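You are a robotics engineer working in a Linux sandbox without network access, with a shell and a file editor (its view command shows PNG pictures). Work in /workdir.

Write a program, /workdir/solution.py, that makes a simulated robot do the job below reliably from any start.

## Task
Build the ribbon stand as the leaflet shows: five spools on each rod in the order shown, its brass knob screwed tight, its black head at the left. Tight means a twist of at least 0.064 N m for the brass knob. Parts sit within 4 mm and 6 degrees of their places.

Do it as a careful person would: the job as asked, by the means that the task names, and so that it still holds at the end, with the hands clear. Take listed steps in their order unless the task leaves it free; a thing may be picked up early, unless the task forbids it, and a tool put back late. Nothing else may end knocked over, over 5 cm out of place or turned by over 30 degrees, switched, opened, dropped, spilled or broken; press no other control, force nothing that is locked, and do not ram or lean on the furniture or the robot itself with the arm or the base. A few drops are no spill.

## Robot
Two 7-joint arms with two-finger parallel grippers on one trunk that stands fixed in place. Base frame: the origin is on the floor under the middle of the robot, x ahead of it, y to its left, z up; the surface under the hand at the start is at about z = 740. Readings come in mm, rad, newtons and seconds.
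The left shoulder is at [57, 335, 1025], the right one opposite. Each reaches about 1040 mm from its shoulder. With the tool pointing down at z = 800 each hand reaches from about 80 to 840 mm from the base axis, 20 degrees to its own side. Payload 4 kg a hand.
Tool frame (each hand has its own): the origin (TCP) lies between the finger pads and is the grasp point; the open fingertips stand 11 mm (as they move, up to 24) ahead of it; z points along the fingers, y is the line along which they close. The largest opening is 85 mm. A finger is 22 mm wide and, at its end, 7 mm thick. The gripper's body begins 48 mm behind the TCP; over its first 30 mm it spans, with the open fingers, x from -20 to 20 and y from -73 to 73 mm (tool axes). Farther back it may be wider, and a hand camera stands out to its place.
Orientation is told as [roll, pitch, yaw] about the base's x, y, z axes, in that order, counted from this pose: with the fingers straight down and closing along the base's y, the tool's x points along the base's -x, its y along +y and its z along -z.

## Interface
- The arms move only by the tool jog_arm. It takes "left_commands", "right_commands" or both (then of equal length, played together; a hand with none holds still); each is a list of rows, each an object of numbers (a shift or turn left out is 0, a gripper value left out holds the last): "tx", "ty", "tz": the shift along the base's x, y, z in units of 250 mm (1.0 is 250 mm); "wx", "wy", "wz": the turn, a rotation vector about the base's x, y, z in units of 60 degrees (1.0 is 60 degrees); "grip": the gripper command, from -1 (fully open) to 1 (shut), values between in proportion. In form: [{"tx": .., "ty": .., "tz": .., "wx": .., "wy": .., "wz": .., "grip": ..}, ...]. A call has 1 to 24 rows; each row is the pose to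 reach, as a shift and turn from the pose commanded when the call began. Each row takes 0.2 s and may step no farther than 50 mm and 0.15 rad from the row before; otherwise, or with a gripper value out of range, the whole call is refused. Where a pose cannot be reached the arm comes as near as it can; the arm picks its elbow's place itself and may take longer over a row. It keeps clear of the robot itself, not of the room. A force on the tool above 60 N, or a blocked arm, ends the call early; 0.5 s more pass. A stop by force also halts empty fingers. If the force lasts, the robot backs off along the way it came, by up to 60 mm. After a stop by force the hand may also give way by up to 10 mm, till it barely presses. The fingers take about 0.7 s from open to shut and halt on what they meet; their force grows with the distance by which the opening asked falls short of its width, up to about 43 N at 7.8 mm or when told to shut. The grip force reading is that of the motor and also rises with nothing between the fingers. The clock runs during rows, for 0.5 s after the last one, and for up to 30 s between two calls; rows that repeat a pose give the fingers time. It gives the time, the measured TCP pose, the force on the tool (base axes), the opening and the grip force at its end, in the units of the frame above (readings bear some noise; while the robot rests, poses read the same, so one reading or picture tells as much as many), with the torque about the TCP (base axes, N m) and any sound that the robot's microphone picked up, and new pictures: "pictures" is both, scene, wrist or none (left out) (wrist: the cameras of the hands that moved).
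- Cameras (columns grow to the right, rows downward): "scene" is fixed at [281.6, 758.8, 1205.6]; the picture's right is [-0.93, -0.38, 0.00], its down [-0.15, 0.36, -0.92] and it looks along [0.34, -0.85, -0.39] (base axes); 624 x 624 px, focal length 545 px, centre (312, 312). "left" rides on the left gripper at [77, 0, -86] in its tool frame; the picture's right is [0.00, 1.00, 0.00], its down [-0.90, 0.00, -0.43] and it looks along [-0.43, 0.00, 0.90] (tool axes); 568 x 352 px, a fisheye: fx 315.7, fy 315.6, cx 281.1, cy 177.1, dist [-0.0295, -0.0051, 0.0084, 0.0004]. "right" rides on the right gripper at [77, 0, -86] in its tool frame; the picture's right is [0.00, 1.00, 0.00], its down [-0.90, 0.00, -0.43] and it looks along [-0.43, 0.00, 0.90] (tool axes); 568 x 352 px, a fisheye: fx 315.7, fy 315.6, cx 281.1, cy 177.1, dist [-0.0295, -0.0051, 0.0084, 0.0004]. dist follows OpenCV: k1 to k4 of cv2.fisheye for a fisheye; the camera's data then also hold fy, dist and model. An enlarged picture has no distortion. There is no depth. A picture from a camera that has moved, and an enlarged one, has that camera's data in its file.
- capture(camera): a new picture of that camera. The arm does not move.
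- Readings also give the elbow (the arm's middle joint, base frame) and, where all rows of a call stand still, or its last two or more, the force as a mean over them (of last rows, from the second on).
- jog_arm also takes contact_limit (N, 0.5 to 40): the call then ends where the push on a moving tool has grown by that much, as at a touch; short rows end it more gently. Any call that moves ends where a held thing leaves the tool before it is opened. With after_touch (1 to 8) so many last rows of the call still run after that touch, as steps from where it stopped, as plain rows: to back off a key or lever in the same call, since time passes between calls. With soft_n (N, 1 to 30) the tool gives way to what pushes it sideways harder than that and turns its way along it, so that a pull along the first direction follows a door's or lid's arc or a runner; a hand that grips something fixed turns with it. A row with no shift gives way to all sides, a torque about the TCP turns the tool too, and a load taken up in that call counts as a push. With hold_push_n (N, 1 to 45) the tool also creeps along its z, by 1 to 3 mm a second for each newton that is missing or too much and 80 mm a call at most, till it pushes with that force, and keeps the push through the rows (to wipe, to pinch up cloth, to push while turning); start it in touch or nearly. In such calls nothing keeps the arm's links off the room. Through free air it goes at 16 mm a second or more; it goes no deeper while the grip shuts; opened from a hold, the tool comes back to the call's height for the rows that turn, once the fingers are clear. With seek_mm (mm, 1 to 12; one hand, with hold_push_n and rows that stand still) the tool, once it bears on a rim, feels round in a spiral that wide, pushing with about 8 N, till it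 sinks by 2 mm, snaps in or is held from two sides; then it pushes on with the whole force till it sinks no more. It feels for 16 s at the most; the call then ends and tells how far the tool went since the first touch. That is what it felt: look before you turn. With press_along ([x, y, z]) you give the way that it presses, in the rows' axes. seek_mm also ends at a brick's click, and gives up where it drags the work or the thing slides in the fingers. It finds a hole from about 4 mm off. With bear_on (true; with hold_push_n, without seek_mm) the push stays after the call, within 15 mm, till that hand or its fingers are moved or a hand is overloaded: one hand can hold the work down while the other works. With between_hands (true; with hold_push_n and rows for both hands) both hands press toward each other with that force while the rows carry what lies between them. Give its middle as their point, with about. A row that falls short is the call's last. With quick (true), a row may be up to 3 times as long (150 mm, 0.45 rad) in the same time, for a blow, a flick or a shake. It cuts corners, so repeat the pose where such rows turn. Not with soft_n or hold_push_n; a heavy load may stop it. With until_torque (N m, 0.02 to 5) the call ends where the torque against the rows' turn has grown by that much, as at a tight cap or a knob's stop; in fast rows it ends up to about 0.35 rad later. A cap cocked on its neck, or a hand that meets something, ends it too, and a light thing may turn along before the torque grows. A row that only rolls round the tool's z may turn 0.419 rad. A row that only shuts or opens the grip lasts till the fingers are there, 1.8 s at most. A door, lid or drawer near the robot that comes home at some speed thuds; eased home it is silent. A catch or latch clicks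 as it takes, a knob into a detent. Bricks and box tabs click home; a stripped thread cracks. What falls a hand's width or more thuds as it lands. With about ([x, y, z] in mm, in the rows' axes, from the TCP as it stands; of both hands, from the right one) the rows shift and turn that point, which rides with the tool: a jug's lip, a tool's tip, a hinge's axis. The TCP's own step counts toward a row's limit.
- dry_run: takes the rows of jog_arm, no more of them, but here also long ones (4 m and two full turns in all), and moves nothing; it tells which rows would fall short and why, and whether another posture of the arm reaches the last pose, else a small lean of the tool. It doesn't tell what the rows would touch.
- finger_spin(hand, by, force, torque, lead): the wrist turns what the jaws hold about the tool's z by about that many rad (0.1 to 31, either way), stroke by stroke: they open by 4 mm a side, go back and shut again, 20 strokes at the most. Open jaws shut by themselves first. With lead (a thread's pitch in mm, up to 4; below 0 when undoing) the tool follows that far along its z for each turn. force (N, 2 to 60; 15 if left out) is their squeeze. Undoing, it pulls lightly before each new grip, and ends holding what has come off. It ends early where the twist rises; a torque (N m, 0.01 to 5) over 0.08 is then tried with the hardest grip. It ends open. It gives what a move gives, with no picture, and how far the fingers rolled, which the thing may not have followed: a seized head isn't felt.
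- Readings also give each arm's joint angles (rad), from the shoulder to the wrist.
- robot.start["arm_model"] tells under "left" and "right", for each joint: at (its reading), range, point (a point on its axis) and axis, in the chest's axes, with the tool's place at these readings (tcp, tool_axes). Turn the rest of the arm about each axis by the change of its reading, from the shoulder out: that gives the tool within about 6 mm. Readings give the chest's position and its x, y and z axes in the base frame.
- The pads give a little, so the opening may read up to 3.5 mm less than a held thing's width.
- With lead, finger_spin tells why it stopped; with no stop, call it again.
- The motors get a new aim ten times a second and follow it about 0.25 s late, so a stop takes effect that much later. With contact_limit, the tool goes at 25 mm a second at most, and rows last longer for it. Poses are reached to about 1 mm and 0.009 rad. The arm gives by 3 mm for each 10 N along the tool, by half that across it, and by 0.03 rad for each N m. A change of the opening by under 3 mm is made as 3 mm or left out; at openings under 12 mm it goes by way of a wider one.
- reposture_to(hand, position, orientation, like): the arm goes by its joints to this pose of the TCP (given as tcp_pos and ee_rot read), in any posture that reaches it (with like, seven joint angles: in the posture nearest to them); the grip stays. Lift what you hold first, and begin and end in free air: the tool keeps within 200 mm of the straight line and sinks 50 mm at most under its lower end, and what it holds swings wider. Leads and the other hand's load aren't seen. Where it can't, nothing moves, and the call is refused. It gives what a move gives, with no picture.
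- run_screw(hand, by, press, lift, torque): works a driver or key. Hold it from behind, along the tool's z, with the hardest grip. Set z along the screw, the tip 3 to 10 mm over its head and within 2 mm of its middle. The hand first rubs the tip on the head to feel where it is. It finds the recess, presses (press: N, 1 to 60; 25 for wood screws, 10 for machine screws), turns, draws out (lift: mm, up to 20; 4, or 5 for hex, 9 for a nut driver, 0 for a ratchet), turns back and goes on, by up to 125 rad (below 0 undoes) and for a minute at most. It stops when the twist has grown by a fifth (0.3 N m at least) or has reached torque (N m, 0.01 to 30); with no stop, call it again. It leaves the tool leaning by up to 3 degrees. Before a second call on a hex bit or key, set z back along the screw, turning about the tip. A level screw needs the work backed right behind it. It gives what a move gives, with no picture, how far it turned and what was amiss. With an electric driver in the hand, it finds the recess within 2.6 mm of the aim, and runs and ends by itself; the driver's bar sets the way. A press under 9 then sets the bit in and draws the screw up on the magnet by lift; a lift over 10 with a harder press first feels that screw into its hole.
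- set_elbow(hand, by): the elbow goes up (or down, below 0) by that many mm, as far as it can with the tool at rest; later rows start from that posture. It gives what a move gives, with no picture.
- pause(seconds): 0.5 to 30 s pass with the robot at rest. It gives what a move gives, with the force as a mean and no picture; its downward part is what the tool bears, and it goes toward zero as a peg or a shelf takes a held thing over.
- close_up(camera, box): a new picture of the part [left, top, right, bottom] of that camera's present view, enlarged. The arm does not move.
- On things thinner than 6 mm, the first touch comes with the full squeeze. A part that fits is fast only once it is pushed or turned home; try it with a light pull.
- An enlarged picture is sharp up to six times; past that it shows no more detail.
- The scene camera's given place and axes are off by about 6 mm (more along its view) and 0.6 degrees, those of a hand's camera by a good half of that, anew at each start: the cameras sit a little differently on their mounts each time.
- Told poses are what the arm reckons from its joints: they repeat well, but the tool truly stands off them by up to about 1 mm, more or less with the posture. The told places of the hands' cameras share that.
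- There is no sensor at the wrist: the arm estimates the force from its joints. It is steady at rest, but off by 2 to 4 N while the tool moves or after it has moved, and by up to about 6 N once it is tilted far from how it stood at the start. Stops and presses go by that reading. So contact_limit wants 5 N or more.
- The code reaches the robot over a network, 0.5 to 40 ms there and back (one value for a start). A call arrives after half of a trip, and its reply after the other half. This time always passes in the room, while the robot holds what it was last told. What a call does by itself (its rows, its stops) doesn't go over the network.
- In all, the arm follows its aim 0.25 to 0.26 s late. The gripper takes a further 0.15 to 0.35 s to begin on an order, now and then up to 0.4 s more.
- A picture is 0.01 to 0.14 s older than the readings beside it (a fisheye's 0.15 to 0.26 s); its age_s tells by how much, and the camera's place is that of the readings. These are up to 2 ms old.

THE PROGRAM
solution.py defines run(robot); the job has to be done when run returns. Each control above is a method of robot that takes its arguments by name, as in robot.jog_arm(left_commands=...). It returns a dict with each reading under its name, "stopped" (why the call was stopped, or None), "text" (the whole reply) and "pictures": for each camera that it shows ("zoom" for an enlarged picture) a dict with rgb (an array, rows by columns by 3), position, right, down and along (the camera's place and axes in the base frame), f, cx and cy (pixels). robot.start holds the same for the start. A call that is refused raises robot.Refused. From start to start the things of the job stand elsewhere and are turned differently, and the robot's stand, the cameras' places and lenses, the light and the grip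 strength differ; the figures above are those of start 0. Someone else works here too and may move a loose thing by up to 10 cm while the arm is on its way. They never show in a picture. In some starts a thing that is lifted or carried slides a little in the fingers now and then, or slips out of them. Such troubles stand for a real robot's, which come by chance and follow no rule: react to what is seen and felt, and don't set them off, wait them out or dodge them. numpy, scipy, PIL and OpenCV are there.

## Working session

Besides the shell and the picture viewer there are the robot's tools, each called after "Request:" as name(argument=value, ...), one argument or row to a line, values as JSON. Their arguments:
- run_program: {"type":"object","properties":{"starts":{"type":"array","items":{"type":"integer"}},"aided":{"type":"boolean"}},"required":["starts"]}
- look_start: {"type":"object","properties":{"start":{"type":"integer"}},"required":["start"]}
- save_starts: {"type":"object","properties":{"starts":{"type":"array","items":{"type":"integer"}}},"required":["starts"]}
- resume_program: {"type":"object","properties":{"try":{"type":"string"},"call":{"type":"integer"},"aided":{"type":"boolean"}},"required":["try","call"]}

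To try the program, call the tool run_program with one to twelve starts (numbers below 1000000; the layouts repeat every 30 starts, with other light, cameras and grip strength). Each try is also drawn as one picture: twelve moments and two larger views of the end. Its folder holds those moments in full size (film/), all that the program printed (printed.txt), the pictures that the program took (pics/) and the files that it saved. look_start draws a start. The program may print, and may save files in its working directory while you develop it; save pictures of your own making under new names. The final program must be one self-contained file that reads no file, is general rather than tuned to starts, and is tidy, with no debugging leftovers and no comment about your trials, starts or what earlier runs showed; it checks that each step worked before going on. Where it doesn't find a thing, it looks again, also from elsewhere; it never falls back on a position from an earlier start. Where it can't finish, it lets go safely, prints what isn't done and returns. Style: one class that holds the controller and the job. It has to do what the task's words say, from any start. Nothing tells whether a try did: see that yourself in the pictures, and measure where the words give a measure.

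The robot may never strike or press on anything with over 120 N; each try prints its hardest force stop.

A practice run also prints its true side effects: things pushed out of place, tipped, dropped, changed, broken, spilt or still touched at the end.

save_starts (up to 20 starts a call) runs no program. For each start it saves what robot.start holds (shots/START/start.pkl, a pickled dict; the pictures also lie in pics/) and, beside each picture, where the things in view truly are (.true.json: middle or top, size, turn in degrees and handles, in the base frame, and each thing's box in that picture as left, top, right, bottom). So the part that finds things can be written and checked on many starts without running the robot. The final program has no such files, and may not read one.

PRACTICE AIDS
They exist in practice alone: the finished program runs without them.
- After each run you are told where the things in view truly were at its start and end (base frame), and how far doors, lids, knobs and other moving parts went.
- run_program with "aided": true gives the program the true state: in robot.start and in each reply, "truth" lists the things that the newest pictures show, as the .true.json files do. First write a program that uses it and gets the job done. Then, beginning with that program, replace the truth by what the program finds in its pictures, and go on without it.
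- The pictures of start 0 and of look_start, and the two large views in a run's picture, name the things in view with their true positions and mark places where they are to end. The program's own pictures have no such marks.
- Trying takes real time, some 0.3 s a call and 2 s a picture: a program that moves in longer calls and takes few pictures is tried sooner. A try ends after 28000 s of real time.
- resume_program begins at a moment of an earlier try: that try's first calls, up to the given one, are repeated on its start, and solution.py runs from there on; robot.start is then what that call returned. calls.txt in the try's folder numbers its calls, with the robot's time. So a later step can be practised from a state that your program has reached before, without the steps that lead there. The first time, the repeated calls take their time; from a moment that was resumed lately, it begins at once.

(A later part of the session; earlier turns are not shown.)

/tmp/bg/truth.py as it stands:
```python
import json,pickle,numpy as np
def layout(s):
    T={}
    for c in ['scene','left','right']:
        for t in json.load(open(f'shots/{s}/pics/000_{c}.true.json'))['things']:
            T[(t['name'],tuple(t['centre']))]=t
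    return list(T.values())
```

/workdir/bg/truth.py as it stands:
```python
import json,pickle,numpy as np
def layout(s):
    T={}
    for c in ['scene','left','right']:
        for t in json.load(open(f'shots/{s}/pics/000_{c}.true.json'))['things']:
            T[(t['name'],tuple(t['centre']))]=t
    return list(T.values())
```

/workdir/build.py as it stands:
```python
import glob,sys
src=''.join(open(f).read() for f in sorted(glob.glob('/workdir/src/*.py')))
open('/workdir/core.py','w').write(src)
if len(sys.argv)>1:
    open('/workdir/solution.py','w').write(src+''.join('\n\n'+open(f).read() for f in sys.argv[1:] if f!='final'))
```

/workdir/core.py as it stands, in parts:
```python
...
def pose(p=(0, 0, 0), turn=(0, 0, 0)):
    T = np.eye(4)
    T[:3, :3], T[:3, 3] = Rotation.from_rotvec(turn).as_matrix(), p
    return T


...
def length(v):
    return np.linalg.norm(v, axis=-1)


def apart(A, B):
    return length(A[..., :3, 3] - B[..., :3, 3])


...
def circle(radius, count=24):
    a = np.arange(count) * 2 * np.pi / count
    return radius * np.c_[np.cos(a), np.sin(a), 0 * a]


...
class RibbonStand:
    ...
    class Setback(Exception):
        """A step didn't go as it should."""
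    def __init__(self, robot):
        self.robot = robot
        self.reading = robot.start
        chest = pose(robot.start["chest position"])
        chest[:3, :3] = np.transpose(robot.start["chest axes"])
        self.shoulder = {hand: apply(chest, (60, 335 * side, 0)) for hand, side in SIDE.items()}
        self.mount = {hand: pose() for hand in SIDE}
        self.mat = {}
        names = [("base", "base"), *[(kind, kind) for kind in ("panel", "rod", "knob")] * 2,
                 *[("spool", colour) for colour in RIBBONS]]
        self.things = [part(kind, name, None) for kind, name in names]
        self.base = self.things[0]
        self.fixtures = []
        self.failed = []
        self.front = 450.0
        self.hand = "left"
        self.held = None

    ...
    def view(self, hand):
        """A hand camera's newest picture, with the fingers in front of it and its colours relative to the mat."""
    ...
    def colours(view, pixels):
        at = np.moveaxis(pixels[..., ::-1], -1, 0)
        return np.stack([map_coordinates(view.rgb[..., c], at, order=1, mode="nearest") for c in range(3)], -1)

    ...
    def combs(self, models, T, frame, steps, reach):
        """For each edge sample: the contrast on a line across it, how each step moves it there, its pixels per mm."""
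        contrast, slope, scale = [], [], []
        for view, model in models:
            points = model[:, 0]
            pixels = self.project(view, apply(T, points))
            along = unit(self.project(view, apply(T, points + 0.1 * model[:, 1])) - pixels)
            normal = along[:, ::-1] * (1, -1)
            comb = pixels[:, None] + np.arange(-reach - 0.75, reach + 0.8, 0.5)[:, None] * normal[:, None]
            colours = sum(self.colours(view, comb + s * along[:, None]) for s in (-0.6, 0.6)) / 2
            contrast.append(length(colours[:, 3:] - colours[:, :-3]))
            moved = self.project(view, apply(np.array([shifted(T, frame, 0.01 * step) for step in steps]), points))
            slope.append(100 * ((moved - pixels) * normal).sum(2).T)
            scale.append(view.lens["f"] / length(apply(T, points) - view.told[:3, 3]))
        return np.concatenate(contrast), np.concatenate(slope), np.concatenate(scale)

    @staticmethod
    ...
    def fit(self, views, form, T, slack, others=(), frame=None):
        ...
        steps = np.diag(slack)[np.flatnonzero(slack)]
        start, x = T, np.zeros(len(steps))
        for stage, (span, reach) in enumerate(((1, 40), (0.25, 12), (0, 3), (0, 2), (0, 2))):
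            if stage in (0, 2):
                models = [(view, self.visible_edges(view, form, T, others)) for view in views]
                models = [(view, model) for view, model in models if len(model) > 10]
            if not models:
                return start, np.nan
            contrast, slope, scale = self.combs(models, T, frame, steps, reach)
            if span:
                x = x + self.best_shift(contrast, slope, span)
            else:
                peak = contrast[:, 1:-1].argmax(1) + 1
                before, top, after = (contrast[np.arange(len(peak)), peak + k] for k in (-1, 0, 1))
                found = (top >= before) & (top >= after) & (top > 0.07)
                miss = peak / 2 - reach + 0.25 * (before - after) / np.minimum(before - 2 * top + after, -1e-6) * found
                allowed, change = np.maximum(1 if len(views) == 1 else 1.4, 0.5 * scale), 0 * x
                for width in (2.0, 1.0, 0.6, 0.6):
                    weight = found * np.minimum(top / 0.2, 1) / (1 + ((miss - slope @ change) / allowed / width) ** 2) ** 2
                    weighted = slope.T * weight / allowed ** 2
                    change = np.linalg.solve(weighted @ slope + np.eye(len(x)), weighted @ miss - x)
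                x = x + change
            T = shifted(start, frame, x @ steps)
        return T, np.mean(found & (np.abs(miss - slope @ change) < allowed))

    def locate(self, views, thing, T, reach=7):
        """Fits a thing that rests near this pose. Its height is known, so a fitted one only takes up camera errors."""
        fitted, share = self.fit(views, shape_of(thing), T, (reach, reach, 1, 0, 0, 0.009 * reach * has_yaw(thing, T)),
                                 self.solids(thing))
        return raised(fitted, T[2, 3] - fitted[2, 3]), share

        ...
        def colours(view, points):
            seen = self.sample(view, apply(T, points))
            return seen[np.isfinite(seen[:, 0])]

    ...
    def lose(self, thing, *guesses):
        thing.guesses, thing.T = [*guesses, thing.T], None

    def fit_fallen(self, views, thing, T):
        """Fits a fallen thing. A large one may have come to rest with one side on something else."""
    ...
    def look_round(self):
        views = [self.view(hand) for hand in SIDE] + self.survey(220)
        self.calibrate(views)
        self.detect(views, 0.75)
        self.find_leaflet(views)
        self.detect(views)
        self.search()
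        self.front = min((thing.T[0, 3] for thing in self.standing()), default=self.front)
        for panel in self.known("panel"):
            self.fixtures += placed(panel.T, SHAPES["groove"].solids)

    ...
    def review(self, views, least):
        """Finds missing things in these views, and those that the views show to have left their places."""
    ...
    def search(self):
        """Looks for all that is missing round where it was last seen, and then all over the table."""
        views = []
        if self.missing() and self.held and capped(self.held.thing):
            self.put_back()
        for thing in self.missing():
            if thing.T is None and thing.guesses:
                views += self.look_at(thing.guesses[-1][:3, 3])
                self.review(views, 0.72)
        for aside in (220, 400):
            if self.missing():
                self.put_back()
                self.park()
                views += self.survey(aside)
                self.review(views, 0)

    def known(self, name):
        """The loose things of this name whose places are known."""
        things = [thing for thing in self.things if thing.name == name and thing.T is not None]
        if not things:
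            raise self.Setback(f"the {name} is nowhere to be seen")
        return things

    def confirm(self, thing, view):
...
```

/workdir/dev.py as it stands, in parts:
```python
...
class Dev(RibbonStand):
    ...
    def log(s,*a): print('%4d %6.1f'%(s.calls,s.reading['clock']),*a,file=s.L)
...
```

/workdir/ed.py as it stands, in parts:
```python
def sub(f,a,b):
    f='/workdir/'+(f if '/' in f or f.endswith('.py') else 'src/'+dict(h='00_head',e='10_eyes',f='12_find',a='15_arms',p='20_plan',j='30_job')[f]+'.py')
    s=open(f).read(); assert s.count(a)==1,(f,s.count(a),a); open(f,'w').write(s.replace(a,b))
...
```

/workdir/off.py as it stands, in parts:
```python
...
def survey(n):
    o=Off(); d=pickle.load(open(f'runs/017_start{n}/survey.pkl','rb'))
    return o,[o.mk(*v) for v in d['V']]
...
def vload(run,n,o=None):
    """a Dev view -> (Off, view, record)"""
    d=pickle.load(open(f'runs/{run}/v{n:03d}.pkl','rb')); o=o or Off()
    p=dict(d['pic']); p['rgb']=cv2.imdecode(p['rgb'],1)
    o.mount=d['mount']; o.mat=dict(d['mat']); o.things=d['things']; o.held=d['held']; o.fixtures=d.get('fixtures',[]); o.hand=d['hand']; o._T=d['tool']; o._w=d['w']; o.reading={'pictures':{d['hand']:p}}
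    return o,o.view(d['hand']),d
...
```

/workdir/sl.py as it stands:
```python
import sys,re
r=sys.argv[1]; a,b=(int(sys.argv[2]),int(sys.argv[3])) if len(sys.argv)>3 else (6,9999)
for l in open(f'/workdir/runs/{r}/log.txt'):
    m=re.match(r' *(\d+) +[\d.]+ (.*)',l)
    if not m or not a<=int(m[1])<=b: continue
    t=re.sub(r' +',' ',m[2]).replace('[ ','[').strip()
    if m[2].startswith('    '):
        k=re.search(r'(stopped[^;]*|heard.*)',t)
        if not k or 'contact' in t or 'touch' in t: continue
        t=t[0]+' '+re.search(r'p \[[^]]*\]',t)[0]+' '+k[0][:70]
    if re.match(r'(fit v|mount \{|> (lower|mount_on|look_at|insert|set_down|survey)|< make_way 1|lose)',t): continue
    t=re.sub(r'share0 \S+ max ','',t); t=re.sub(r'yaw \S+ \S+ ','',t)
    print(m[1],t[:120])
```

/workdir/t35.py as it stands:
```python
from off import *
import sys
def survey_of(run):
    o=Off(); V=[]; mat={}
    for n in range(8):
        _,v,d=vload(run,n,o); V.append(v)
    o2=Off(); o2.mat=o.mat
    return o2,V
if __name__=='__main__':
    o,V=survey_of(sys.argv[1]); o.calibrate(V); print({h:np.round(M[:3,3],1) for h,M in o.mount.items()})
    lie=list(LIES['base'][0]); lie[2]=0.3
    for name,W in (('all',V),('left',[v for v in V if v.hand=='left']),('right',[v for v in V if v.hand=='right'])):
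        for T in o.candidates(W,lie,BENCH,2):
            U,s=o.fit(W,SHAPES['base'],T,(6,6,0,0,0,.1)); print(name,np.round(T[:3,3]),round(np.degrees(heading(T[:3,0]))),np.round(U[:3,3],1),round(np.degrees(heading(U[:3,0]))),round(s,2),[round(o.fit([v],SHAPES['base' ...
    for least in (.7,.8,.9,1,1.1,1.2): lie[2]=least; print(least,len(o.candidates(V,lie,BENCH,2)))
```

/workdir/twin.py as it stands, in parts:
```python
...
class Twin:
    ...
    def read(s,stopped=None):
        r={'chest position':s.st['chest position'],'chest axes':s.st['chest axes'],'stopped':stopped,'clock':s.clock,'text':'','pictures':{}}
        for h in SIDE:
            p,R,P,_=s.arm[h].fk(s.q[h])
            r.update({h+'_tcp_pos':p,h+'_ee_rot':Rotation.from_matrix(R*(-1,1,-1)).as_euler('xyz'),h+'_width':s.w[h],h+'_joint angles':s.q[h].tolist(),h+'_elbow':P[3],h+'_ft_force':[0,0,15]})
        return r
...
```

```bash
cd /workdir && cat ed.py && cat t36.py && cat t27.sh && cat tw.sh && python3 sl.py 041_start130 | head -120
```

```text
def sub(f,a,b):
    f='/workdir/'+(f if '/' in f or f.endswith('.py') else 'src/'+dict(h='00_head',e='10_eyes',f='12_find',a='15_arms',p='20_plan',j='30_job')[f]+'.py')
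    s=open(f).read(); assert s.count(a)==1,(f,s.count(a),a); open(f,'w').write(s.replace(a,b))
def between(f,a,b,new):
    f='/workdir/'+(f if '/' in f or f.endswith('.py') else 'src/'+dict(h='00_head',e='10_eyes',f='12_find',a='15_arms',p='20_plan',j='30_job')[f]+'.py')
    s=open(f).read(); assert s.count(a)==1,(f,s.count(a),a); i=s.index(a); k=s.index(b,i+len(a)) if b else len(s); open(f,'w').write(s[:i]+new+s[k:])
"""survey regression over all dev runs: t36.py PART"""
from t35 import *
import glob
runs={}
for d in sorted(glob.glob('runs/0*')):
    if int(d[5:8])>=25 and glob.glob(d+'/v009.pkl') and pickle.load(open(d+'/v000.pkl','rb'))['call']==0: runs[int(d.split('start')[1])]=d[5:]
L=[int(a) for a in sys.argv[2:]] or sorted(runs)
for n in L[int(sys.argv[1])::2]:
    o,V=survey_of(runs[n]); t0=time.time(); o.calibrate(V); o.detect(V,.7); late=[t.name for t in o.missing()]; o.find_leaflet(V); o.detect(V)
    tru=[(t['name'],)+truthT(t) for t in layout(n%30)]; out=[]; ds=[]
    for t in o.things:
        if t.T is None: out.append('!!'+t.name); continue
        d=min([apart(t.T,U) for nm,kk,U in tru if kk==t.kind and (kk!='spool' or nm.split()[0]==t.name)]+[999]); 
        if d>4 and t.kind!='knob': out.append('%s %.1f'%(t.name,d))
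        elif d<4: ds.append(d)
    F=o.fixtures[0][0] if o.fixtures else None
    print(n,'%.0fs'%(time.time()-t0),'n',len(ds),'max %.1f'%max(ds),'late',late,out,'leaflet',None if F is None else (np.int_(F[:2,3]).tolist(),round(np.degrees(heading(F[:3,1]))-90)),flush=True)
export OMP_NUM_THREADS=1 OPENBLAS_NUM_THREADS=1; python3 build.py; (python3 t27.py $1 0 > /tmp/a0 2>&1 & sleep 1; python3 t27.py $1 1 > /tmp/a1 2>&1; wait); cat /tmp/a0 /tmp/a1 | cut -c1-200
#!/bin/bash
cd /workdir; python3 build.py; export NB=1 OMP_NUM_THREADS=1 OPENBLAS_NUM_THREADS=1
printf '%s\n' "$@" | xargs -P2 -n1 python3 twin.py | stdbuf -oL cut -c1-${W:-330}
9 detect [('pink', None, None)]
14 detect [('pink', None, None)]
19 detect [('pink', None, None)]
24 detect [('pink', None, None)]
24 > take panel right cost 1.43 tilt 30
27 confirm v32 panel +0 0.99 [-0.7 0.1 0. ] TRUTH [0. 0.5 0.5] tilt 0.0 0
33 refit v33 panel 0.2 0.95 [0.1 -0.2 0.1] [0 1 0] TRUTH [0.3 -0.9 0.1] tilt 0.3 0
33 confirm v33 base +0 0.98 [0.1 -0.6 0. ] TRUTH [0.6 -0.2 0. ] tilt 0.0 0
36 r p [432 -95 863] stopped in row 4 (right hand): the force on the tool changed by as muc
36 < lower 13.2
37 refit v34 panel 0.4 0.94 [0.3 -0. 0.2] [0 -2 0] TRUTH [-0.4 -0.3 0. ] tilt 0.1 0
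38 SETBACK the panel's tabs don't go into their slots
41 refit v35 panel 0.5 0.99 [-0.3 -0.4 -0.1] [0 -3 0] TRUTH [-0.8 0.2 -0.5] tilt 0.4 0
44 < lower 0.2
46 confirm v36 panel +0 0.89 [0.5 0.3 0. ] TRUTH [-0.5 0.7 0.5] tilt 0.0 0
52 detect [('pink', None, None)]
57 detect [('pink', None, None)]
57 > take panel right cost 1.23 tilt 30
59 confirm v49 panel +0 0.96 [0.1 0.2 0. ] TRUTH [-0.5 0.9 0.5] tilt 0.0 0
65 refit v50 panel 0.3 0.87 [-0.1 0. 0.3] [0 1 0] TRUTH [0.4 -0.7 -0.3] tilt 0.2 0
65 confirm v50 base +0 0.97 [-0.1 0.1 0. ] TRUTH [0.5 -0.1 0. ] tilt 0.0 0
68 < lower 1.1
70 confirm v51 panel +0 0.71 [-0.6 -0.3 0. ] TRUTH [-0.5 -0.6 1.5] tilt 0.0 0
76 detect [('pink', None, None)]
81 detect [('pink', None, None)]
81 > take panel right cost 0.65 tilt 40
83 confirm v64 panel +0 0.86 [-0.7 0.6 0. ] TRUTH [-0.1 0.6 0.5] tilt 0.0 0
90 refit v65 panel 0.1 0.89 [-0. -0. 0.1] [0 1 0] TRUTH [-0.6 -0.5 -0.1] tilt 0.3 0
90 confirm v65 base +1 0.82 [0.6 0.1 0. ] TRUTH [1.1 0. 0. ] tilt 0.0 0
93 r p [566 -110 864] stopped in row 4 (right hand): the force on the tool changed by as muc
93 < lower 15.6
94 refit v66 panel 0.3 0.83 [0.3 0. 0. ] [0 1 0] TRUTH [0.3 -0.6 -0.8] tilt 0.3 0
95 SETBACK the panel's tabs don't go into their slots
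98 refit v67 panel 0.5 0.97 [-0.4 -0.3 0. ] [0 0 0] TRUTH [-0.2 0.7 -0.4] tilt 0.2 0
101 < lower 0.2
103 confirm v68 panel +0 0.89 [0.1 0.9 0. ] TRUTH [-1. 0.5 0.5] tilt 0.0 0
110 detect [('pink', None, None)]
115 detect [('pink', None, None)]
115 > take panel right cost 0.65 tilt 40
117 confirm v81 panel +0 0.92 [0.2 0.1 0. ] TRUTH [-0.8 0.6 0.5] tilt 0.0 0
124 refit v82 panel 0.2 0.90 [0. 0.1 0.2] [0 1 0] TRUTH [0.5 -0.1 0. ] tilt 0.0 0
124 confirm v82 base +1 0.81 [0.3 -0.2 0. ] TRUTH [1.4 -0.2 0. ] tilt 0.0 0
127 r p [567 -111 863] stopped in row 4 (right hand): the force on the tool changed by as muc
127 < lower 14.9
128 refit v83 panel 0.4 0.82 [0.4 0.1 0.1] [0 0 0] TRUTH [0. 0.5 -0.4] tilt 0.0 1
129 SETBACK the panel's tabs don't go into their slots
133 refit v84 panel 0.6 0.99 [-0.2 -0.5 0.1] [0 -1 0] TRUTH [0. 0.6 -0.8] tilt 0.3 1
136 < lower -0.1
138 confirm v85 panel +0 0.91 [-0.7 1.5 0. ] TRUTH [-0.5 1. 0.5] tilt 0.0 0
144 detect [('pink', None, None)]
149 detect [('pink', None, None)]
149 > take panel right cost 0.65 tilt 40
151 confirm v98 panel +0 0.89 [0. -0.1 0. ] TRUTH [-0.4 0.9 0.5] tilt 0.0 0
157 refit v99 panel 0.4 0.89 [-0.4 -0. -0.1] [0 2 0] TRUTH [0. -0.5 -0.4] tilt 0.1 0
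157 confirm v99 base +1 0.82 [-0.5 0. 0. ] TRUTH [0.9 -0.2 0. ] tilt 0.0 0
160 r p [566 -112 864] stopped in row 4 (right hand): the force on the tool changed by as muc
160 < lower 15.3
161 refit v100 panel 0.4 0.87 [0. 0.1 0.4] [0 -2 0] TRUTH [0. 0.1 -1.2] tilt 0.1 1
162 SETBACK the panel's tabs don't go into their slots
165 refit v101 panel 0.5 0.98 [0.3 -0.4 0.1] [0 -1 0] TRUTH [0.5 0.5 -1. ] tilt 0.3 1
168 < lower 0.4
170 confirm v102 panel +0 0.93 [-0.6 1. 0. ] TRUTH [-0. 0.9 0.5] tilt 0.0 0
176 detect [('pink', None, None)]
181 detect [('pink', None, None)]
181 > take panel right cost 0.65 tilt 40
183 confirm v115 panel +0 0.87 [-0.2 0. 0. ] TRUTH [-0.3 0.9 0.5] tilt 0.0 0
189 refit v116 panel 0.2 0.90 [-0.2 -0.1 -0.1] [0 3 0] TRUTH [-0.1 -0.5 -0.5] tilt 0.1 0
189 confirm v116 base +1 0.83 [0.2 -0.4 0. ] TRUTH [1.1 -0.5 0. ] tilt 0.0 0
192 < lower -0.2
194 confirm v117 panel +0 0.79 [-1. -0.8 0. ] TRUTH [-0.4 -0.5 1.5] tilt 0.0 0
200 detect [('pink', None, None)]
205 detect [('pink', None, None)]
205 > choose_rod front rod . ('red', 'orange', 'yellow', 'green', 'teal')
210 detect [('pink', None, None)]
215 detect [('pink', None, None)]
215 > take red right cost 0.93 tilt 42
219 confirm v142 red +0 0.91 [-0.1 1.6 0. ] TRUTH [0.6 1.3 0. ] tilt 0.0 0
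224 refit v143 red 1.4 0.88 [1.1 -0.6 -0.7] [0 1 0] TRUTH [-0.4 1.4 1.5] tilt 0.3 0
224 confirm v143 front rod +0 0.87 [-0.1 0.7 0. ] TRUTH [0.6 1.2 0. ] tilt 0.0 0
228 < lower 0.8
230 confirm v144 red +0 0.85 [0.2 0.3 0. ] TRUTH [-0.2 1.5 0. ] tilt 0.0 0
236 detect [('pink', None, None)]
241 detect [('pink', None, None)]
241 > take orange right cost 1.28 tilt 42
243 confirm v157 orange +0 0.90 [-0.2 0.8 0. ] TRUTH [0.3 1.5 0. ] tilt 0.0 0
248 refit v158 orange 1.5 0.94 [1.1 -0.3 -0.9] [0 1 0] TRUTH [-0.1 0.7 1.1] tilt 0.4 0
248 confirm v158 front rod +1 0.76 [0.3 -0.4 0. ] TRUTH [-0. 0.7 0. ] tilt 0.0 0
251 < lower 0.2
253 confirm v159 orange +0 0.85 [-0.6 0.5 0. ] TRUTH [-0.6 1.2 0. ] tilt 0.0 0
259 detect [('pink', None, None)]
264 detect [('pink', None, None)]
264 > take yellow right cost 1.63 tilt 42
268 confirm v172 yellow +0 0.00
268 SETBACK the yellow isn't where it was
276 detect [('yellow', [407, -346, 740], 1.0), ('pink', None, None)]
282 detect [('pink', None, None)]
287 detect [('pink', None, None)]
287 > take yellow right cost 1.86 tilt 42
290 confirm v188 yellow +0 0.90 [0.8 0.5 0. ] TRUTH [1. 0.9 0. ] tilt 0.0 0
295 refit v189 yellow 0.9 0.93 [0.8 -0.3 -0.3] [0 1 0] TRUTH [-0.7 1.1 1.2] tilt 0.1 0
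295 confirm v189 front rod +2 0.70 [-0.3 -0.3 0. ] TRUTH [-0.4 0.4 0. ] tilt 0.0 0
298 < lower 0.4
300 confirm v190 yellow +0 0.76 [0.1 0.7 0. ] TRUTH [-0.3 1.1 0. ] tilt 0.0 0
306 detect [('pink', None, None)]
311 detect [('pink', None, None)]
311 > take green right cost 1.40 tilt 42
314 confirm v203 green +0 0.70 [-0.5 -1.2 0. ] TRUTH [0.2 -0.9 0. ] tilt 0.0 0
319 refit v204 green 1.0 0.95 [0.8 0.1 -0.6] [0 1 0] TRUTH [0.8 -1. 1. ] tilt 0.2 0
319 confirm v204 front rod +3 0.64 [0.5 -0.9 0. ] TRUTH [0.2 -0.4 0. ] tilt 0.0 0
322 < lower 0.5
324 confirm v205 green +0 0.70 [-0.4 -0.6 0. ] TRUTH [-0.2 -1.1 0. ] tilt 0.0 0
330 detect [('pink', None, None)]
335 detect [('pink', None, None)]
335 > take teal right cost 1.68 tilt 42
337 confirm v218 teal +0 0.77 [-1.1 -1.2 0. ] TRUTH [-0.5 -1.1 0. ] tilt 0.0 0
343 refit v219 teal 1.1 0.97 [0.9 -0.2 -0.6] [0 1 0] TRUTH [-0.2 0.8 1.2] tilt 0.2 0
343 confirm v219 front rod +4 0.73 [-0.8 0.8 0. ] TRUTH [-0.6 0.4 0. ] tilt 0.0 0
346 < lower -0.4
348 confirm v220 teal +0 0.56 [0.1 0.8 0. ] TRUTH [-0.5 1.2 0. ] tilt 0.0 0
354 detect [('pink', None, None)]Exception ignored on flushing sys.stdout:
BrokenPipeError: [Errno 32] Broken pipe
```

```bash
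cd /workdir && cat > /tmp/e.py <<'EOF'
from ed import *
sub('e' if False else 'h','''        self.failed = []
''','''        self.failed = []
        self.wanting = False
''') if False else None
import glob
def anywhere(a,b):
    fs=[f for f in sorted(glob.glob('/workdir/src/*.py')) if a in open(f).read()]
    assert len(fs)==1,(a,fs); sub(fs[0][9:],a,b)
anywhere('''        self.failed = []
''','''        self.failed = []
        self.search_due = False
''')
anywhere('''        thing.guesses, thing.T = [*guesses, thing.T], None
''','''        thing.guesses, thing.T = [*guesses, thing.T], None
        self.search_due = True
''')
anywhere('''                views += self.survey(aside)
                self.review(views, 0)
''','''                views += self.survey(aside)
                self.review(views, 0)
        self.search_due = False
''')
anywhere('''        if not things:
            raise self.Setback(f"the {name} is nowhere to be seen")
''','''        if not things:
            self.search_due = True
            raise self.Setback(f"the {name} is nowhere to be seen")
''')
anywhere('''                self.search()
                return step(*arguments)
''','''                if self.search_due:
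                    self.search()
                return step(*arguments)
''')
anywhere('''        """For each edge sample: the contrast on a line across it, how each step moves it there, its pixels per mm."""
        contrast, slope, scale = [], [], []
''','''        """What a short line across each edge sample shows.

        That is the contrast along it, how each step moves the edge on it, its pixels per mm, and whether it is all glare.
        """
        contrast, slope, scale, glare = [], [], [], []
''')
anywhere('''            contrast.append(length(colours[:, 3:] - colours[:, :-3]))
''','''            contrast.append(length(colours[:, 3:] - colours[:, :-3]))
            glare.append((colours > 0.95 * view.ceiling).all((1, 2)))
''')
anywhere('''        return np.concatenate(contrast), np.concatenate(slope), np.concatenate(scale)
''','''        return map(np.concatenate, (contrast, slope, scale, glare))
''')
anywhere('''            contrast, slope, scale = self.combs(''','''            contrast, slope, scale, glare = self.combs(''')
anywhere('''        return T, np.mean(found & (np.abs(miss - slope @ change) < allowed))
''','''        return T, np.average(found & (np.abs(miss - slope @ change) < allowed), weights=1 - 0.6 * glare)
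''')
EOF
PYTHONPATH=. python3 /tmp/e.py && python3 build.py && cat t35.py off.py | head -80; for r in 041_start66 041_start126 041_start199 041_start130 041_start183; do echo $r; grep -h "confirm" runs/$r/log.txt | awk '{for(i=1;i<=NF;i++) if($i=="max" && $(i+1)<0.55) print}' | cut -c1-150 | head -12; done
```

```text
from off import *
import sys
def survey_of(run):
    o=Off(); V=[]; mat={}
    for n in range(8):
        _,v,d=vload(run,n,o); V.append(v)
    o2=Off(); o2.mat=o.mat
    return o2,V
if __name__=='__main__':
    o,V=survey_of(sys.argv[1]); o.calibrate(V); print({h:np.round(M[:3,3],1) for h,M in o.mount.items()})
    lie=list(LIES['base'][0]); lie[2]=0.3
    for name,W in (('all',V),('left',[v for v in V if v.hand=='left']),('right',[v for v in V if v.hand=='right'])):
        for T in o.candidates(W,lie,BENCH,2):
            U,s=o.fit(W,SHAPES['base'],T,(6,6,0,0,0,.1)); print(name,np.round(T[:3,3]),round(np.degrees(heading(T[:3,0]))),np.round(U[:3,3],1),round(np.degrees(heading(U[:3,0]))),round(s,2),[round(o.fit([v],SHAPES['base'],U,(2,2,0,0,0,0))[1],2) for v in W])
    for least in (.7,.8,.9,1,1.1,1.2): lie[2]=least; print(least,len(o.candidates(V,lie,BENCH,2)))
import pickle, numpy as np, cv2, subprocess, time
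subprocess.run(['python3','/workdir/build.py'])
from core import *
from truth import layout
from mont import mont
np.set_printoptions(precision=2,suppress=True,linewidth=200)
class Off(RibbonStand):
    def __init__(s):
        s._T=pose(); RibbonStand.__init__(s,SimpleNamespace(start={'chest position':[0,0,1025],'chest axes':np.eye(3)}))
    def tool(s,h): return s._T
    def opening(s,h): return s._w
    def mk(s,h,pic,tool,w=85):
        T=pose(tool[0]); T[:3,:3]=tool[1]; s._T=T; s._w=w; s.reading={'pictures':{h:pic}}
        return s.view(h)
    def load(s,f,h):
        p=pickle.load(open(f,'rb')); return s.mk(h,p,p['tool'],p['width'])
def survey(n):
    o=Off(); d=pickle.load(open(f'runs/017_start{n}/survey.pkl','rb'))
    return o,[o.mk(*v) for v in d['V']]
def draw(o,view,items,scale=2,crop=None,blind=False):
    im=np.clip(view.rgb*170,0,255).astype(np.uint8)[...,::-1].copy()
    im=cv2.resize(im,None,fx=scale,fy=scale,interpolation=cv2.INTER_CUBIC)
    if blind:
        for c in cv2.findContours(view.blind,cv2.RETR_LIST,cv2.CHAIN_APPROX_NONE)[0]: cv2.polylines(im,[((c+.5)*scale).astype(np.int32)],True,(0,255,255),1)
    U=[]
    for form,T,*kw in items:
        m=o.visible_edges(view,SHAPES[form] if isinstance(form,str) else form,T,kw[0] if kw else ())
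        for u in o.project(view,apply(T,m[:,0])):
            U.append((u+.5)*scale); cv2.circle(im,tuple(np.rint(((u+.5)*scale-.5)*16).astype(int)),16,(0,0,255),-1,cv2.LINE_AA,4)
    if crop and U:
        U=np.array(U); a=np.maximum(U.min(0)-crop,0).astype(int); b=(U.max(0)+crop).astype(int); im=im[a[1]:b[1],a[0]:b[0]]
    return im
def truthT(t):
    x,y,z=t['centre']; n=t['name']; a=np.radians(t['yaw'])
    if 'base' in n: return 'base',yawed(x,y,758,a)
    if 'panel' in n: return 'panel',yawed(x,y,762,a)
    return ('spool' if 'ribbon' in n else 'rod' if 'rod' in n else 'knob'),yawed(x,y,740,0)
def vload(run,n,o=None):
    """a Dev view -> (Off, view, record)"""
    d=pickle.load(open(f'runs/{run}/v{n:03d}.pkl','rb')); o=o or Off()
    p=dict(d['pic']); p['rgb']=cv2.imdecode(p['rgb'],1)
    o.mount=d['mount']; o.mat=dict(d['mat']); o.things=d['things']; o.held=d['held']; o.fixtures=d.get('fixtures',[]); o.hand=d['hand']; o._T=d['tool']; o._w=d['w']; o.reading={'pictures':{d['hand']:p}}
    return o,o.view(d['hand']),d
def fload(run,n,edges): return pickle.load(open(f'runs/{run}/f{n:03d}_{edges}.pkl','rb'))
def rv(T): return Rotation.from_matrix(T[:3,:3]).as_rotvec()
041_start66
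  70  182.5   confirm v26 yellow +0 share0 0.47 max 0.47 [0.6 0.4 0. ] TRUTH [0.3 0.1 0. ] yaw -120.0 -158.0 tilt 0.0 0
  75  193.3   confirm v27 front rod +2 share0 0.42 max 0.42  
  95  243.3   confirm v38 yellow +0 share0 0.42 max 0.42  
 108  293.2   confirm v48 yellow +0 share0 0.48 max 0.48 [1.1 0.8 0. ] TRUTH [-0.4  0.9  0. ] yaw -120.0 -158.0 tilt 0.0 0
 113  303.7   confirm v49 front rod +2 share0 0.44 max 0.44 [ 0.7 -0.6  0. ] TRUTH [-0.5 -0.5  0. ] yaw 0.0 46.0 tilt 0.0 0
 122  323.5   confirm v51 green +0 share0 0.50 max 0.50 [-1.5  0.1  0. ] TRUTH [-2.3  0.3  0. ] yaw 10.0 -64.0 tilt 0.0 0
 126  332.6   confirm v52 front rod +3 share0 0.31 max 0.32  
 140  363.4   confirm v56 green +0 share0 0.47 max 0.47 [-1.2  0.2  0. ] TRUTH [-2.5  0.5  0. ] yaw 10.0 -64.0 tilt 0.0 0
 149  391.2   confirm v63 green +0 share0 0.38 max 0.39  
 165  457.4   confirm v73 green +0 share0 0.44 max 0.45 [-1.3 -0.2  0. ] TRUTH [-2.2  0.1  0. ] yaw 10.0 -64.0 tilt 0.0 0
 169  466.5   confirm v74 front rod +3 share0 0.33 max 0.33  
 182  494.9   confirm v78 green +0 share0 0.43 max 0.43 [-0.2  0.1  0. ] TRUTH [-1.4  0.2  0. ] yaw 10.0 -64.0 tilt 0.0 0
041_start126
 279  689.9   confirm v72 rear rod +4 share0 0.38 max 0.38  
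 282  700.8   confirm v75 rear rod +4 share0 0.42 max 0.43 [-0.2 -0.6  0. ] TRUTH [-1.1  1.1  0. ] yaw 0.0 -19.0 tilt 0.0 0
 287  708.2   confirm v76 white +0 share0 0.37 max 0.48 [-0.3  0.1  0. ] TRUTH [-0.4  0.2  0. ] yaw 0.0 -44.0 tilt 0.0 0
 294  723.6   confirm v78 rear rod +5 share0 0.51 max 0.53 [0.6 0.8 0. ] TRUTH [-0.5  1.9  0. ] yaw 0.0 -19.0 tilt 0.0 0
041_start199
 248  613.4   confirm v62 rear rod +2 share0 0.54 max 0.54 [0.7 0.2 0. ] TRUTH [-1.  -0.2  0. ] yaw 0.0 96.0 tilt 0.0 0
 300  722.2   confirm v71 rear rod +5 share0 0.42 max 0.42  
 334  803.0   confirm v84 rear rod +5 share0 0.43 max 0.43 [ 0.1 -0.1  0. ] TRUTH [-1.   0.2  0. ] yaw 0.0 96.0 tilt 0.0 0
041_start130
 268  643.2   confirm v172 yellow +0 share0 0.00 max 0.00  
041_start183
 397 1003.5   confirm v232 blue +0 share0 0.03 max 0.06  
```

```bash
cd /workdir && cat > t40.py <<'EOF'
"""re-run confirm's first fit on low-share views: t40.py RUN..."""
from off import *
import sys,re
for run in sys.argv[1:]:
    for l in open(f'runs/{run}/log.txt'):
        m=re.search(r'confirm v(\d+) (.*?) \+(\d+) share0 (\S+) max (\S+)',l)
        if m and float(m[5])<0.62:
            o,v,d=vload(run,int(m[1]))
            if not hasattr(o,'search_due'): o.search_due=False
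            ts=[t for t in o.things if t.name==m[2] and t.T is not None]
            if not ts: continue
            t=min(ts,key=lambda t:apart(t.T,v.tool))
            print(run,m[1],m[2],m[3],'was',m[4],m[5],'now %.2f'%o.locate([v],t,t.T)[1],'| off by 25: ',' '.join('%.2f'%o.locate([v],t,pose(p)@t.T)[1] for p in circle(25,4)), 'ceil %.2f'%v.ceiling.max(),flush=True)
EOF
export OMP_NUM_THREADS=1; python3 t40.py 041_start66 041_start126 041_start199 041_start130 041_start183
```

```text
041_start66 26 yellow 0 was 0.47 0.47 now 0.50 | off by 25:  0.06 0.07 0.08 0.08 ceil 1.00
041_start66 27 front rod 2 was 0.42 0.42 now 0.48 | off by 25:  0.27 0.19 0.20 0.20 ceil 1.02
041_start66 31 yellow 0 was 0.56 0.56 now 0.58 | off by 25:  0.05 0.08 0.10 0.06 ceil 1.02
041_start66 38 yellow 0 was 0.42 0.42 now 0.45 | off by 25:  0.04 0.08 0.10 0.07 ceil 1.00
041_start66 48 yellow 0 was 0.48 0.48 now 0.52 | off by 25:  0.03 0.08 0.06 0.03 ceil 1.00
041_start66 49 front rod 2 was 0.44 0.44 now 0.49 | off by 25:  0.17 0.21 0.17 0.22 ceil 1.02
041_start66 50 yellow 0 was 0.60 0.60 now 0.70 | off by 25:  0.06 0.10 0.08 0.13 ceil 1.01
041_start66 51 green 0 was 0.50 0.50 now 0.52 | off by 25:  0.06 0.05 0.15 0.10 ceil 1.03
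041_start66 52 front rod 3 was 0.31 0.32 now 0.37 | off by 25:  0.19 0.14 0.12 0.11 ceil 1.00
041_start66 56 green 0 was 0.47 0.47 now 0.50 | off by 25:  0.12 0.09 0.08 0.08 ceil 1.01
041_start66 63 green 0 was 0.38 0.39 now 0.42 | off by 25:  0.12 0.08 0.06 0.08 ceil 1.00
041_start66 73 green 0 was 0.44 0.45 now 0.46 | off by 25:  0.10 0.07 0.15 0.10 ceil 1.01
041_start66 74 front rod 3 was 0.33 0.33 now 0.41 | off by 25:  0.17 0.17 0.12 0.08 ceil 1.00
041_start66 78 green 0 was 0.43 0.43 now 0.47 | off by 25:  0.11 0.06 0.05 0.07 ceil 1.00
041_start66 85 green 0 was 0.50 0.50 now 0.52 | off by 25:  0.07 0.09 0.06 0.08 ceil 1.05
041_start66 86 front rod 3 was 0.43 0.43 now 0.50 | off by 25:  0.19 0.18 0.17 0.11 ceil 1.01
041_start66 87 green 0 was 0.44 0.44 now 0.52 | off by 25:  0.14 0.20 0.13 0.10 ceil 1.00
041_start66 97 teal 0 was 0.45 0.45 now 0.47 | off by 25:  0.12 0.11 0.08 0.06 ceil 1.00
041_start66 98 front rod 4 was 0.49 0.49 now 0.54 | off by 25:  0.19 0.14 0.14 0.26 ceil 1.01
041_start66 99 teal 0 was 0.47 0.50 now 0.56 | off by 25:  0.11 0.12 0.10 0.16 ceil 1.00
041_start66 101 front rod 5 was 0.47 0.47 now 0.51 | off by 25:  0.09 0.08 0.14 0.15 ceil 1.01
041_start66 116 base 2 was 0.58 0.58 now 0.58 | off by 25:  0.36 0.23 0.19 0.31 ceil 1.04
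041_start66 117 front rod 6 was 0.55 0.55 now 0.55 | off by 25:  0.50 0.21 0.33 0.08 ceil 1.00
041_start66 124 purple 0 was 0.44 0.45 now 0.49 | off by 25:  0.08 0.17 0.11 0.10 ceil 1.00
041_start66 125 rear rod 2 was 0.57 0.57 now 0.67 | off by 25:  0.23 0.21 0.15 0.23 ceil 1.01
041_start66 134 rear rod 5 was 0.46 0.48 now 0.48 | off by 25:  0.08 0.08 0.08 0.14 ceil 1.05
041_start66 136 rear rod 6 was 0.58 0.58 now 0.58 | off by 25:  0.11 0.04 0.13 0.26 ceil 1.00
041_start66 140 rear rod 6 was 0.57 0.60 now 0.57 | off by 25:  0.23 0.20 0.13 0.09 ceil 1.00
041_start66 141 rear rod 6 was 0.60 0.60 now 0.60 | off by 25:  0.17 0.11 0.11 0.14 ceil 1.01
041_start66 145 rear rod 6 was 0.59 0.60 now 0.59 | off by 25:  0.22 0.08 0.45 0.15 ceil 1.01
041_start126 72 rear rod 4 was 0.38 0.38 now 0.49 | off by 25:  0.18 0.22 0.10 0.19 ceil 1.01
041_start126 75 rear rod 4 was 0.42 0.43 now 0.48 | off by 25:  0.22 0.22 0.11 0.12 ceil 1.04
041_start126 76 white 0 was 0.37 0.48 now 0.42 | off by 25:  0.12 0.13 0.06 0.14 ceil 1.03
041_start126 78 rear rod 5 was 0.51 0.53 now 0.52 | off by 25:  0.12 0.15 0.21 0.17 ceil 1.13
041_start199 62 rear rod 2 was 0.54 0.54 now 0.64 | off by 25:  0.22 0.20 0.19 0.24 ceil 1.00
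041_start199 71 rear rod 5 was 0.42 0.42 now 0.48 | off by 25:  0.16 0.12 0.11 0.14 ceil 1.00
041_start199 84 rear rod 5 was 0.43 0.43 now 0.55 | off by 25:  0.20 0.17 0.11 0.18 ceil 1.00
041_start130 172 yellow 0 was 0.00 0.00 now 0.00 | off by 25:  0.03 0.00 0.00 0.00 ceil 1.29
041_start130 220 teal 0 was 0.55 0.56 now 0.59 | off by 25:  0.08 0.15 0.12 0.09 ceil 1.10
041_start183 137 front rod 4 was 0.60 0.60 now 0.61 | off by 25:  0.17 0.27 0.21 0.24 ceil 1.12
041_start183 232 blue 0 was 0.03 0.06 now 0.03 | off by 25:  0.02 0.14 0.03 0.00 ceil 1.24
```

```bash
cd /workdir && python3 pv.py 041_start66:27,38,52,63 041_start126:72 041_start199:71 2>&1 | tail -2; cat pv.py
```

```text
import sys,pickle,cv2,numpy as np
ims=[]
for a in sys.argv[1:]:
    r,ns=a.split(':')
    for n in ns.split(','):
        d=pickle.load(open('runs/%s/v%03d.pkl'%(r,int(n)),'rb')); im=cv2.imdecode(d['pic']['rgb'],1)[...,::-1].copy()
        cv2.putText(im,'%s v%s c%d'%(r,n,d['call']),(4,16),0,.5,(0,0,255),1); ims.append(im)
if len(ims)%2: ims.append(ims[0]*0)
cv2.imwrite('v/a.png',np.vstack([np.hstack(ims[k:k+2]) for k in range(0,len(ims),2)]))
```

View /workdir/v/a.png

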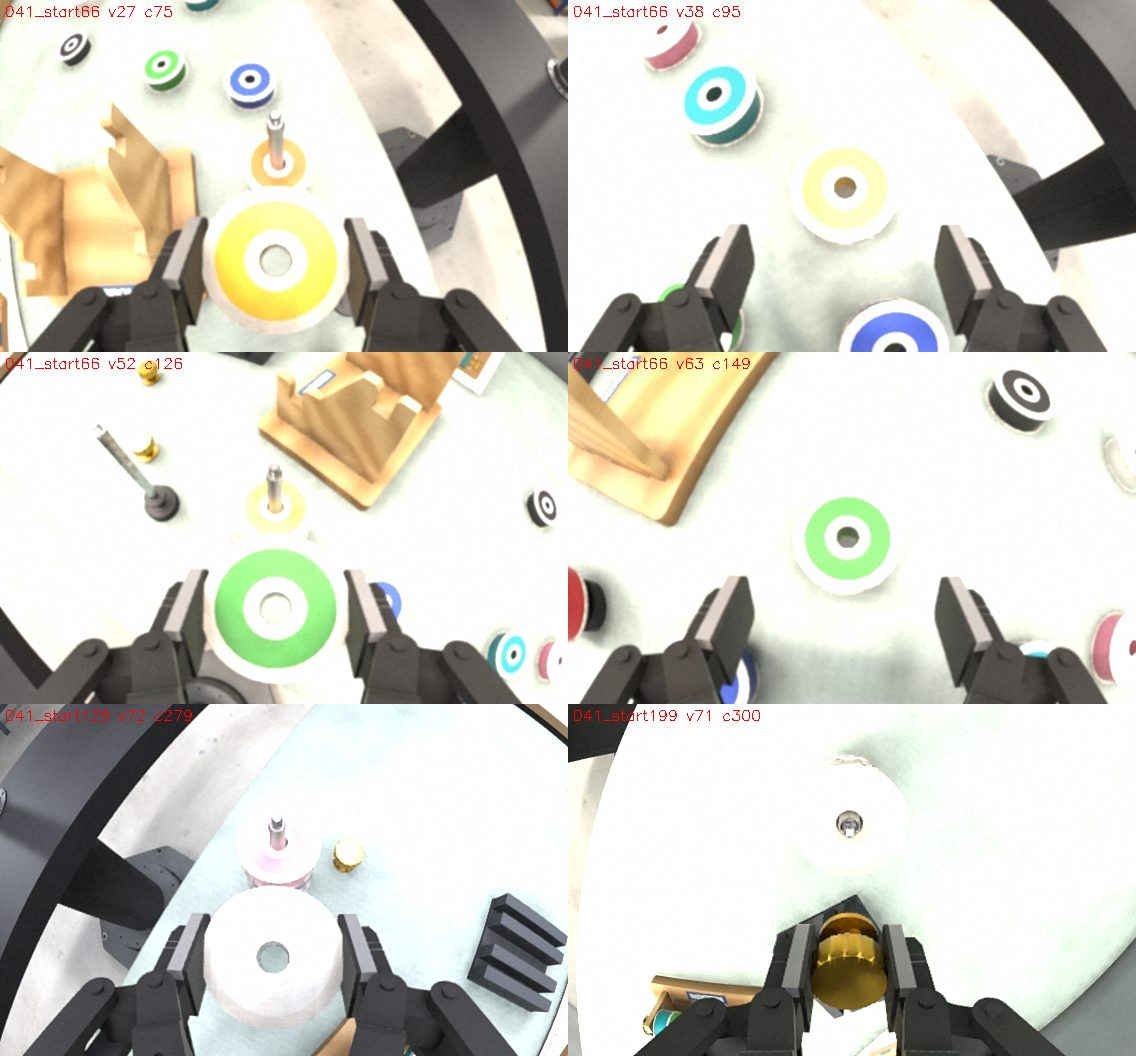

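```bash
cd /workdir && export OMP_NUM_THREADS=1; cat > /tmp/e.py <<'EOF'
from ed import *
sub('h' if 'colours > 0.95 * view.ceiling' in open('/workdir/src/00_head.py').read() else 'e','colours > 0.95 * view.ceiling','colours > 0.88 * view.ceiling')
sub('h' if 'weights=1 - 0.6 * glare' in open('/workdir/src/00_head.py').read() else 'e','weights=1 - 0.6 * glare','weights=1 - 0.7 * (glare & ~found)')
EOF
PYTHONPATH=. python3 /tmp/e.py;  python3 t40.py 041_start66 041_start126 041_start199 041_start130 041_start183
```

```text
041_start66 26 yellow 0 was 0.47 0.47 now 0.53 | off by 25:  0.06 0.09 0.10 0.11 ceil 1.00
041_start66 27 front rod 2 was 0.42 0.42 now 0.52 | off by 25:  0.31 0.21 0.24 0.23 ceil 1.02
041_start66 31 yellow 0 was 0.56 0.56 now 0.60 | off by 25:  0.06 0.09 0.12 0.07 ceil 1.02
041_start66 38 yellow 0 was 0.42 0.42 now 0.49 | off by 25:  0.05 0.10 0.12 0.10 ceil 1.00
041_start66 48 yellow 0 was 0.48 0.48 now 0.54 | off by 25:  0.04 0.09 0.08 0.05 ceil 1.00
041_start66 49 front rod 2 was 0.44 0.44 now 0.53 | off by 25:  0.22 0.24 0.21 0.24 ceil 1.02
041_start66 50 yellow 0 was 0.60 0.60 now 0.77 | off by 25:  0.07 0.11 0.10 0.17 ceil 1.01
041_start66 51 green 0 was 0.50 0.50 now 0.54 | off by 25:  0.08 0.09 0.18 0.14 ceil 1.03
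041_start66 52 front rod 3 was 0.31 0.32 now 0.42 | off by 25:  0.22 0.17 0.13 0.13 ceil 1.00
041_start66 56 green 0 was 0.47 0.47 now 0.52 | off by 25:  0.14 0.13 0.10 0.11 ceil 1.01
041_start66 63 green 0 was 0.38 0.39 now 0.44 | off by 25:  0.14 0.10 0.08 0.10 ceil 1.00
041_start66 73 green 0 was 0.44 0.45 now 0.49 | off by 25:  0.12 0.10 0.18 0.13 ceil 1.01
041_start66 74 front rod 3 was 0.33 0.33 now 0.46 | off by 25:  0.19 0.20 0.13 0.10 ceil 1.00
041_start66 78 green 0 was 0.43 0.43 now 0.49 | off by 25:  0.13 0.08 0.08 0.10 ceil 1.00
041_start66 85 green 0 was 0.50 0.50 now 0.55 | off by 25:  0.09 0.15 0.08 0.12 ceil 1.05
041_start66 86 front rod 3 was 0.43 0.43 now 0.54 | off by 25:  0.21 0.22 0.19 0.14 ceil 1.01
041_start66 87 green 0 was 0.44 0.44 now 0.59 | off by 25:  0.15 0.23 0.17 0.13 ceil 1.00
041_start66 97 teal 0 was 0.45 0.45 now 0.51 | off by 25:  0.15 0.13 0.10 0.09 ceil 1.00
041_start66 98 front rod 4 was 0.49 0.49 now 0.58 | off by 25:  0.22 0.16 0.17 0.28 ceil 1.01
041_start66 99 teal 0 was 0.47 0.50 now 0.59 | off by 25:  0.14 0.14 0.12 0.18 ceil 1.00
041_start66 101 front rod 5 was 0.47 0.47 now 0.56 | off by 25:  0.11 0.11 0.16 0.16 ceil 1.01
041_start66 116 base 2 was 0.58 0.58 now 0.58 | off by 25:  0.37 0.24 0.19 0.31 ceil 1.04
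041_start66 117 front rod 6 was 0.55 0.55 now 0.55 | off by 25:  0.50 0.22 0.33 0.08 ceil 1.00
041_start66 124 purple 0 was 0.44 0.45 now 0.52 | off by 25:  0.10 0.20 0.15 0.13 ceil 1.00
041_start66 125 rear rod 2 was 0.57 0.57 now 0.71 | off by 25:  0.27 0.23 0.17 0.25 ceil 1.01
041_start66 134 rear rod 5 was 0.46 0.48 now 0.51 | off by 25:  0.10 0.12 0.12 0.19 ceil 1.05
041_start66 136 rear rod 6 was 0.58 0.58 now 0.59 | off by 25:  0.13 0.04 0.16 0.29 ceil 1.00
041_start66 140 rear rod 6 was 0.57 0.60 now 0.60 | off by 25:  0.25 0.25 0.16 0.11 ceil 1.00
041_start66 141 rear rod 6 was 0.60 0.60 now 0.60 | off by 25:  0.20 0.16 0.16 0.18 ceil 1.01
041_start66 145 rear rod 6 was 0.59 0.60 now 0.60 | off by 25:  0.24 0.12 0.51 0.18 ceil 1.01
041_start126 72 rear rod 4 was 0.38 0.38 now 0.54 | off by 25:  0.21 0.25 0.17 0.27 ceil 1.01
041_start126 75 rear rod 4 was 0.42 0.43 now 0.55 | off by 25:  0.24 0.29 0.17 0.18 ceil 1.04
041_start126 76 white 0 was 0.37 0.48 now 0.45 | off by 25:  0.14 0.19 0.06 0.16 ceil 1.03
041_start126 78 rear rod 5 was 0.51 0.53 now 0.53 | off by 25:  0.13 0.16 0.24 0.18 ceil 1.13
041_start199 62 rear rod 2 was 0.54 0.54 now 0.66 | off by 25:  0.24 0.23 0.21 0.27 ceil 1.00
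041_start199 71 rear rod 5 was 0.42 0.42 now 0.55 | off by 25:  0.22 0.17 0.14 0.20 ceil 1.00
041_start199 84 rear rod 5 was 0.43 0.43 now 0.60 | off by 25:  0.24 0.25 0.13 0.22 ceil 1.00
041_start130 172 yellow 0 was 0.00 0.00 now 0.00 | off by 25:  0.03 0.00 0.00 0.00 ceil 1.29
041_start130 220 teal 0 was 0.55 0.56 now 0.63 | off by 25:  0.10 0.17 0.13 0.10 ceil 1.10
041_start183 137 front rod 4 was 0.60 0.60 now 0.65 | off by 25:  0.20 0.33 0.26 0.26 ceil 1.12
041_start183 232 blue 0 was 0.03 0.06 now 0.03 | off by 25:  0.02 0.14 0.03 0.00 ceil 1.24
```

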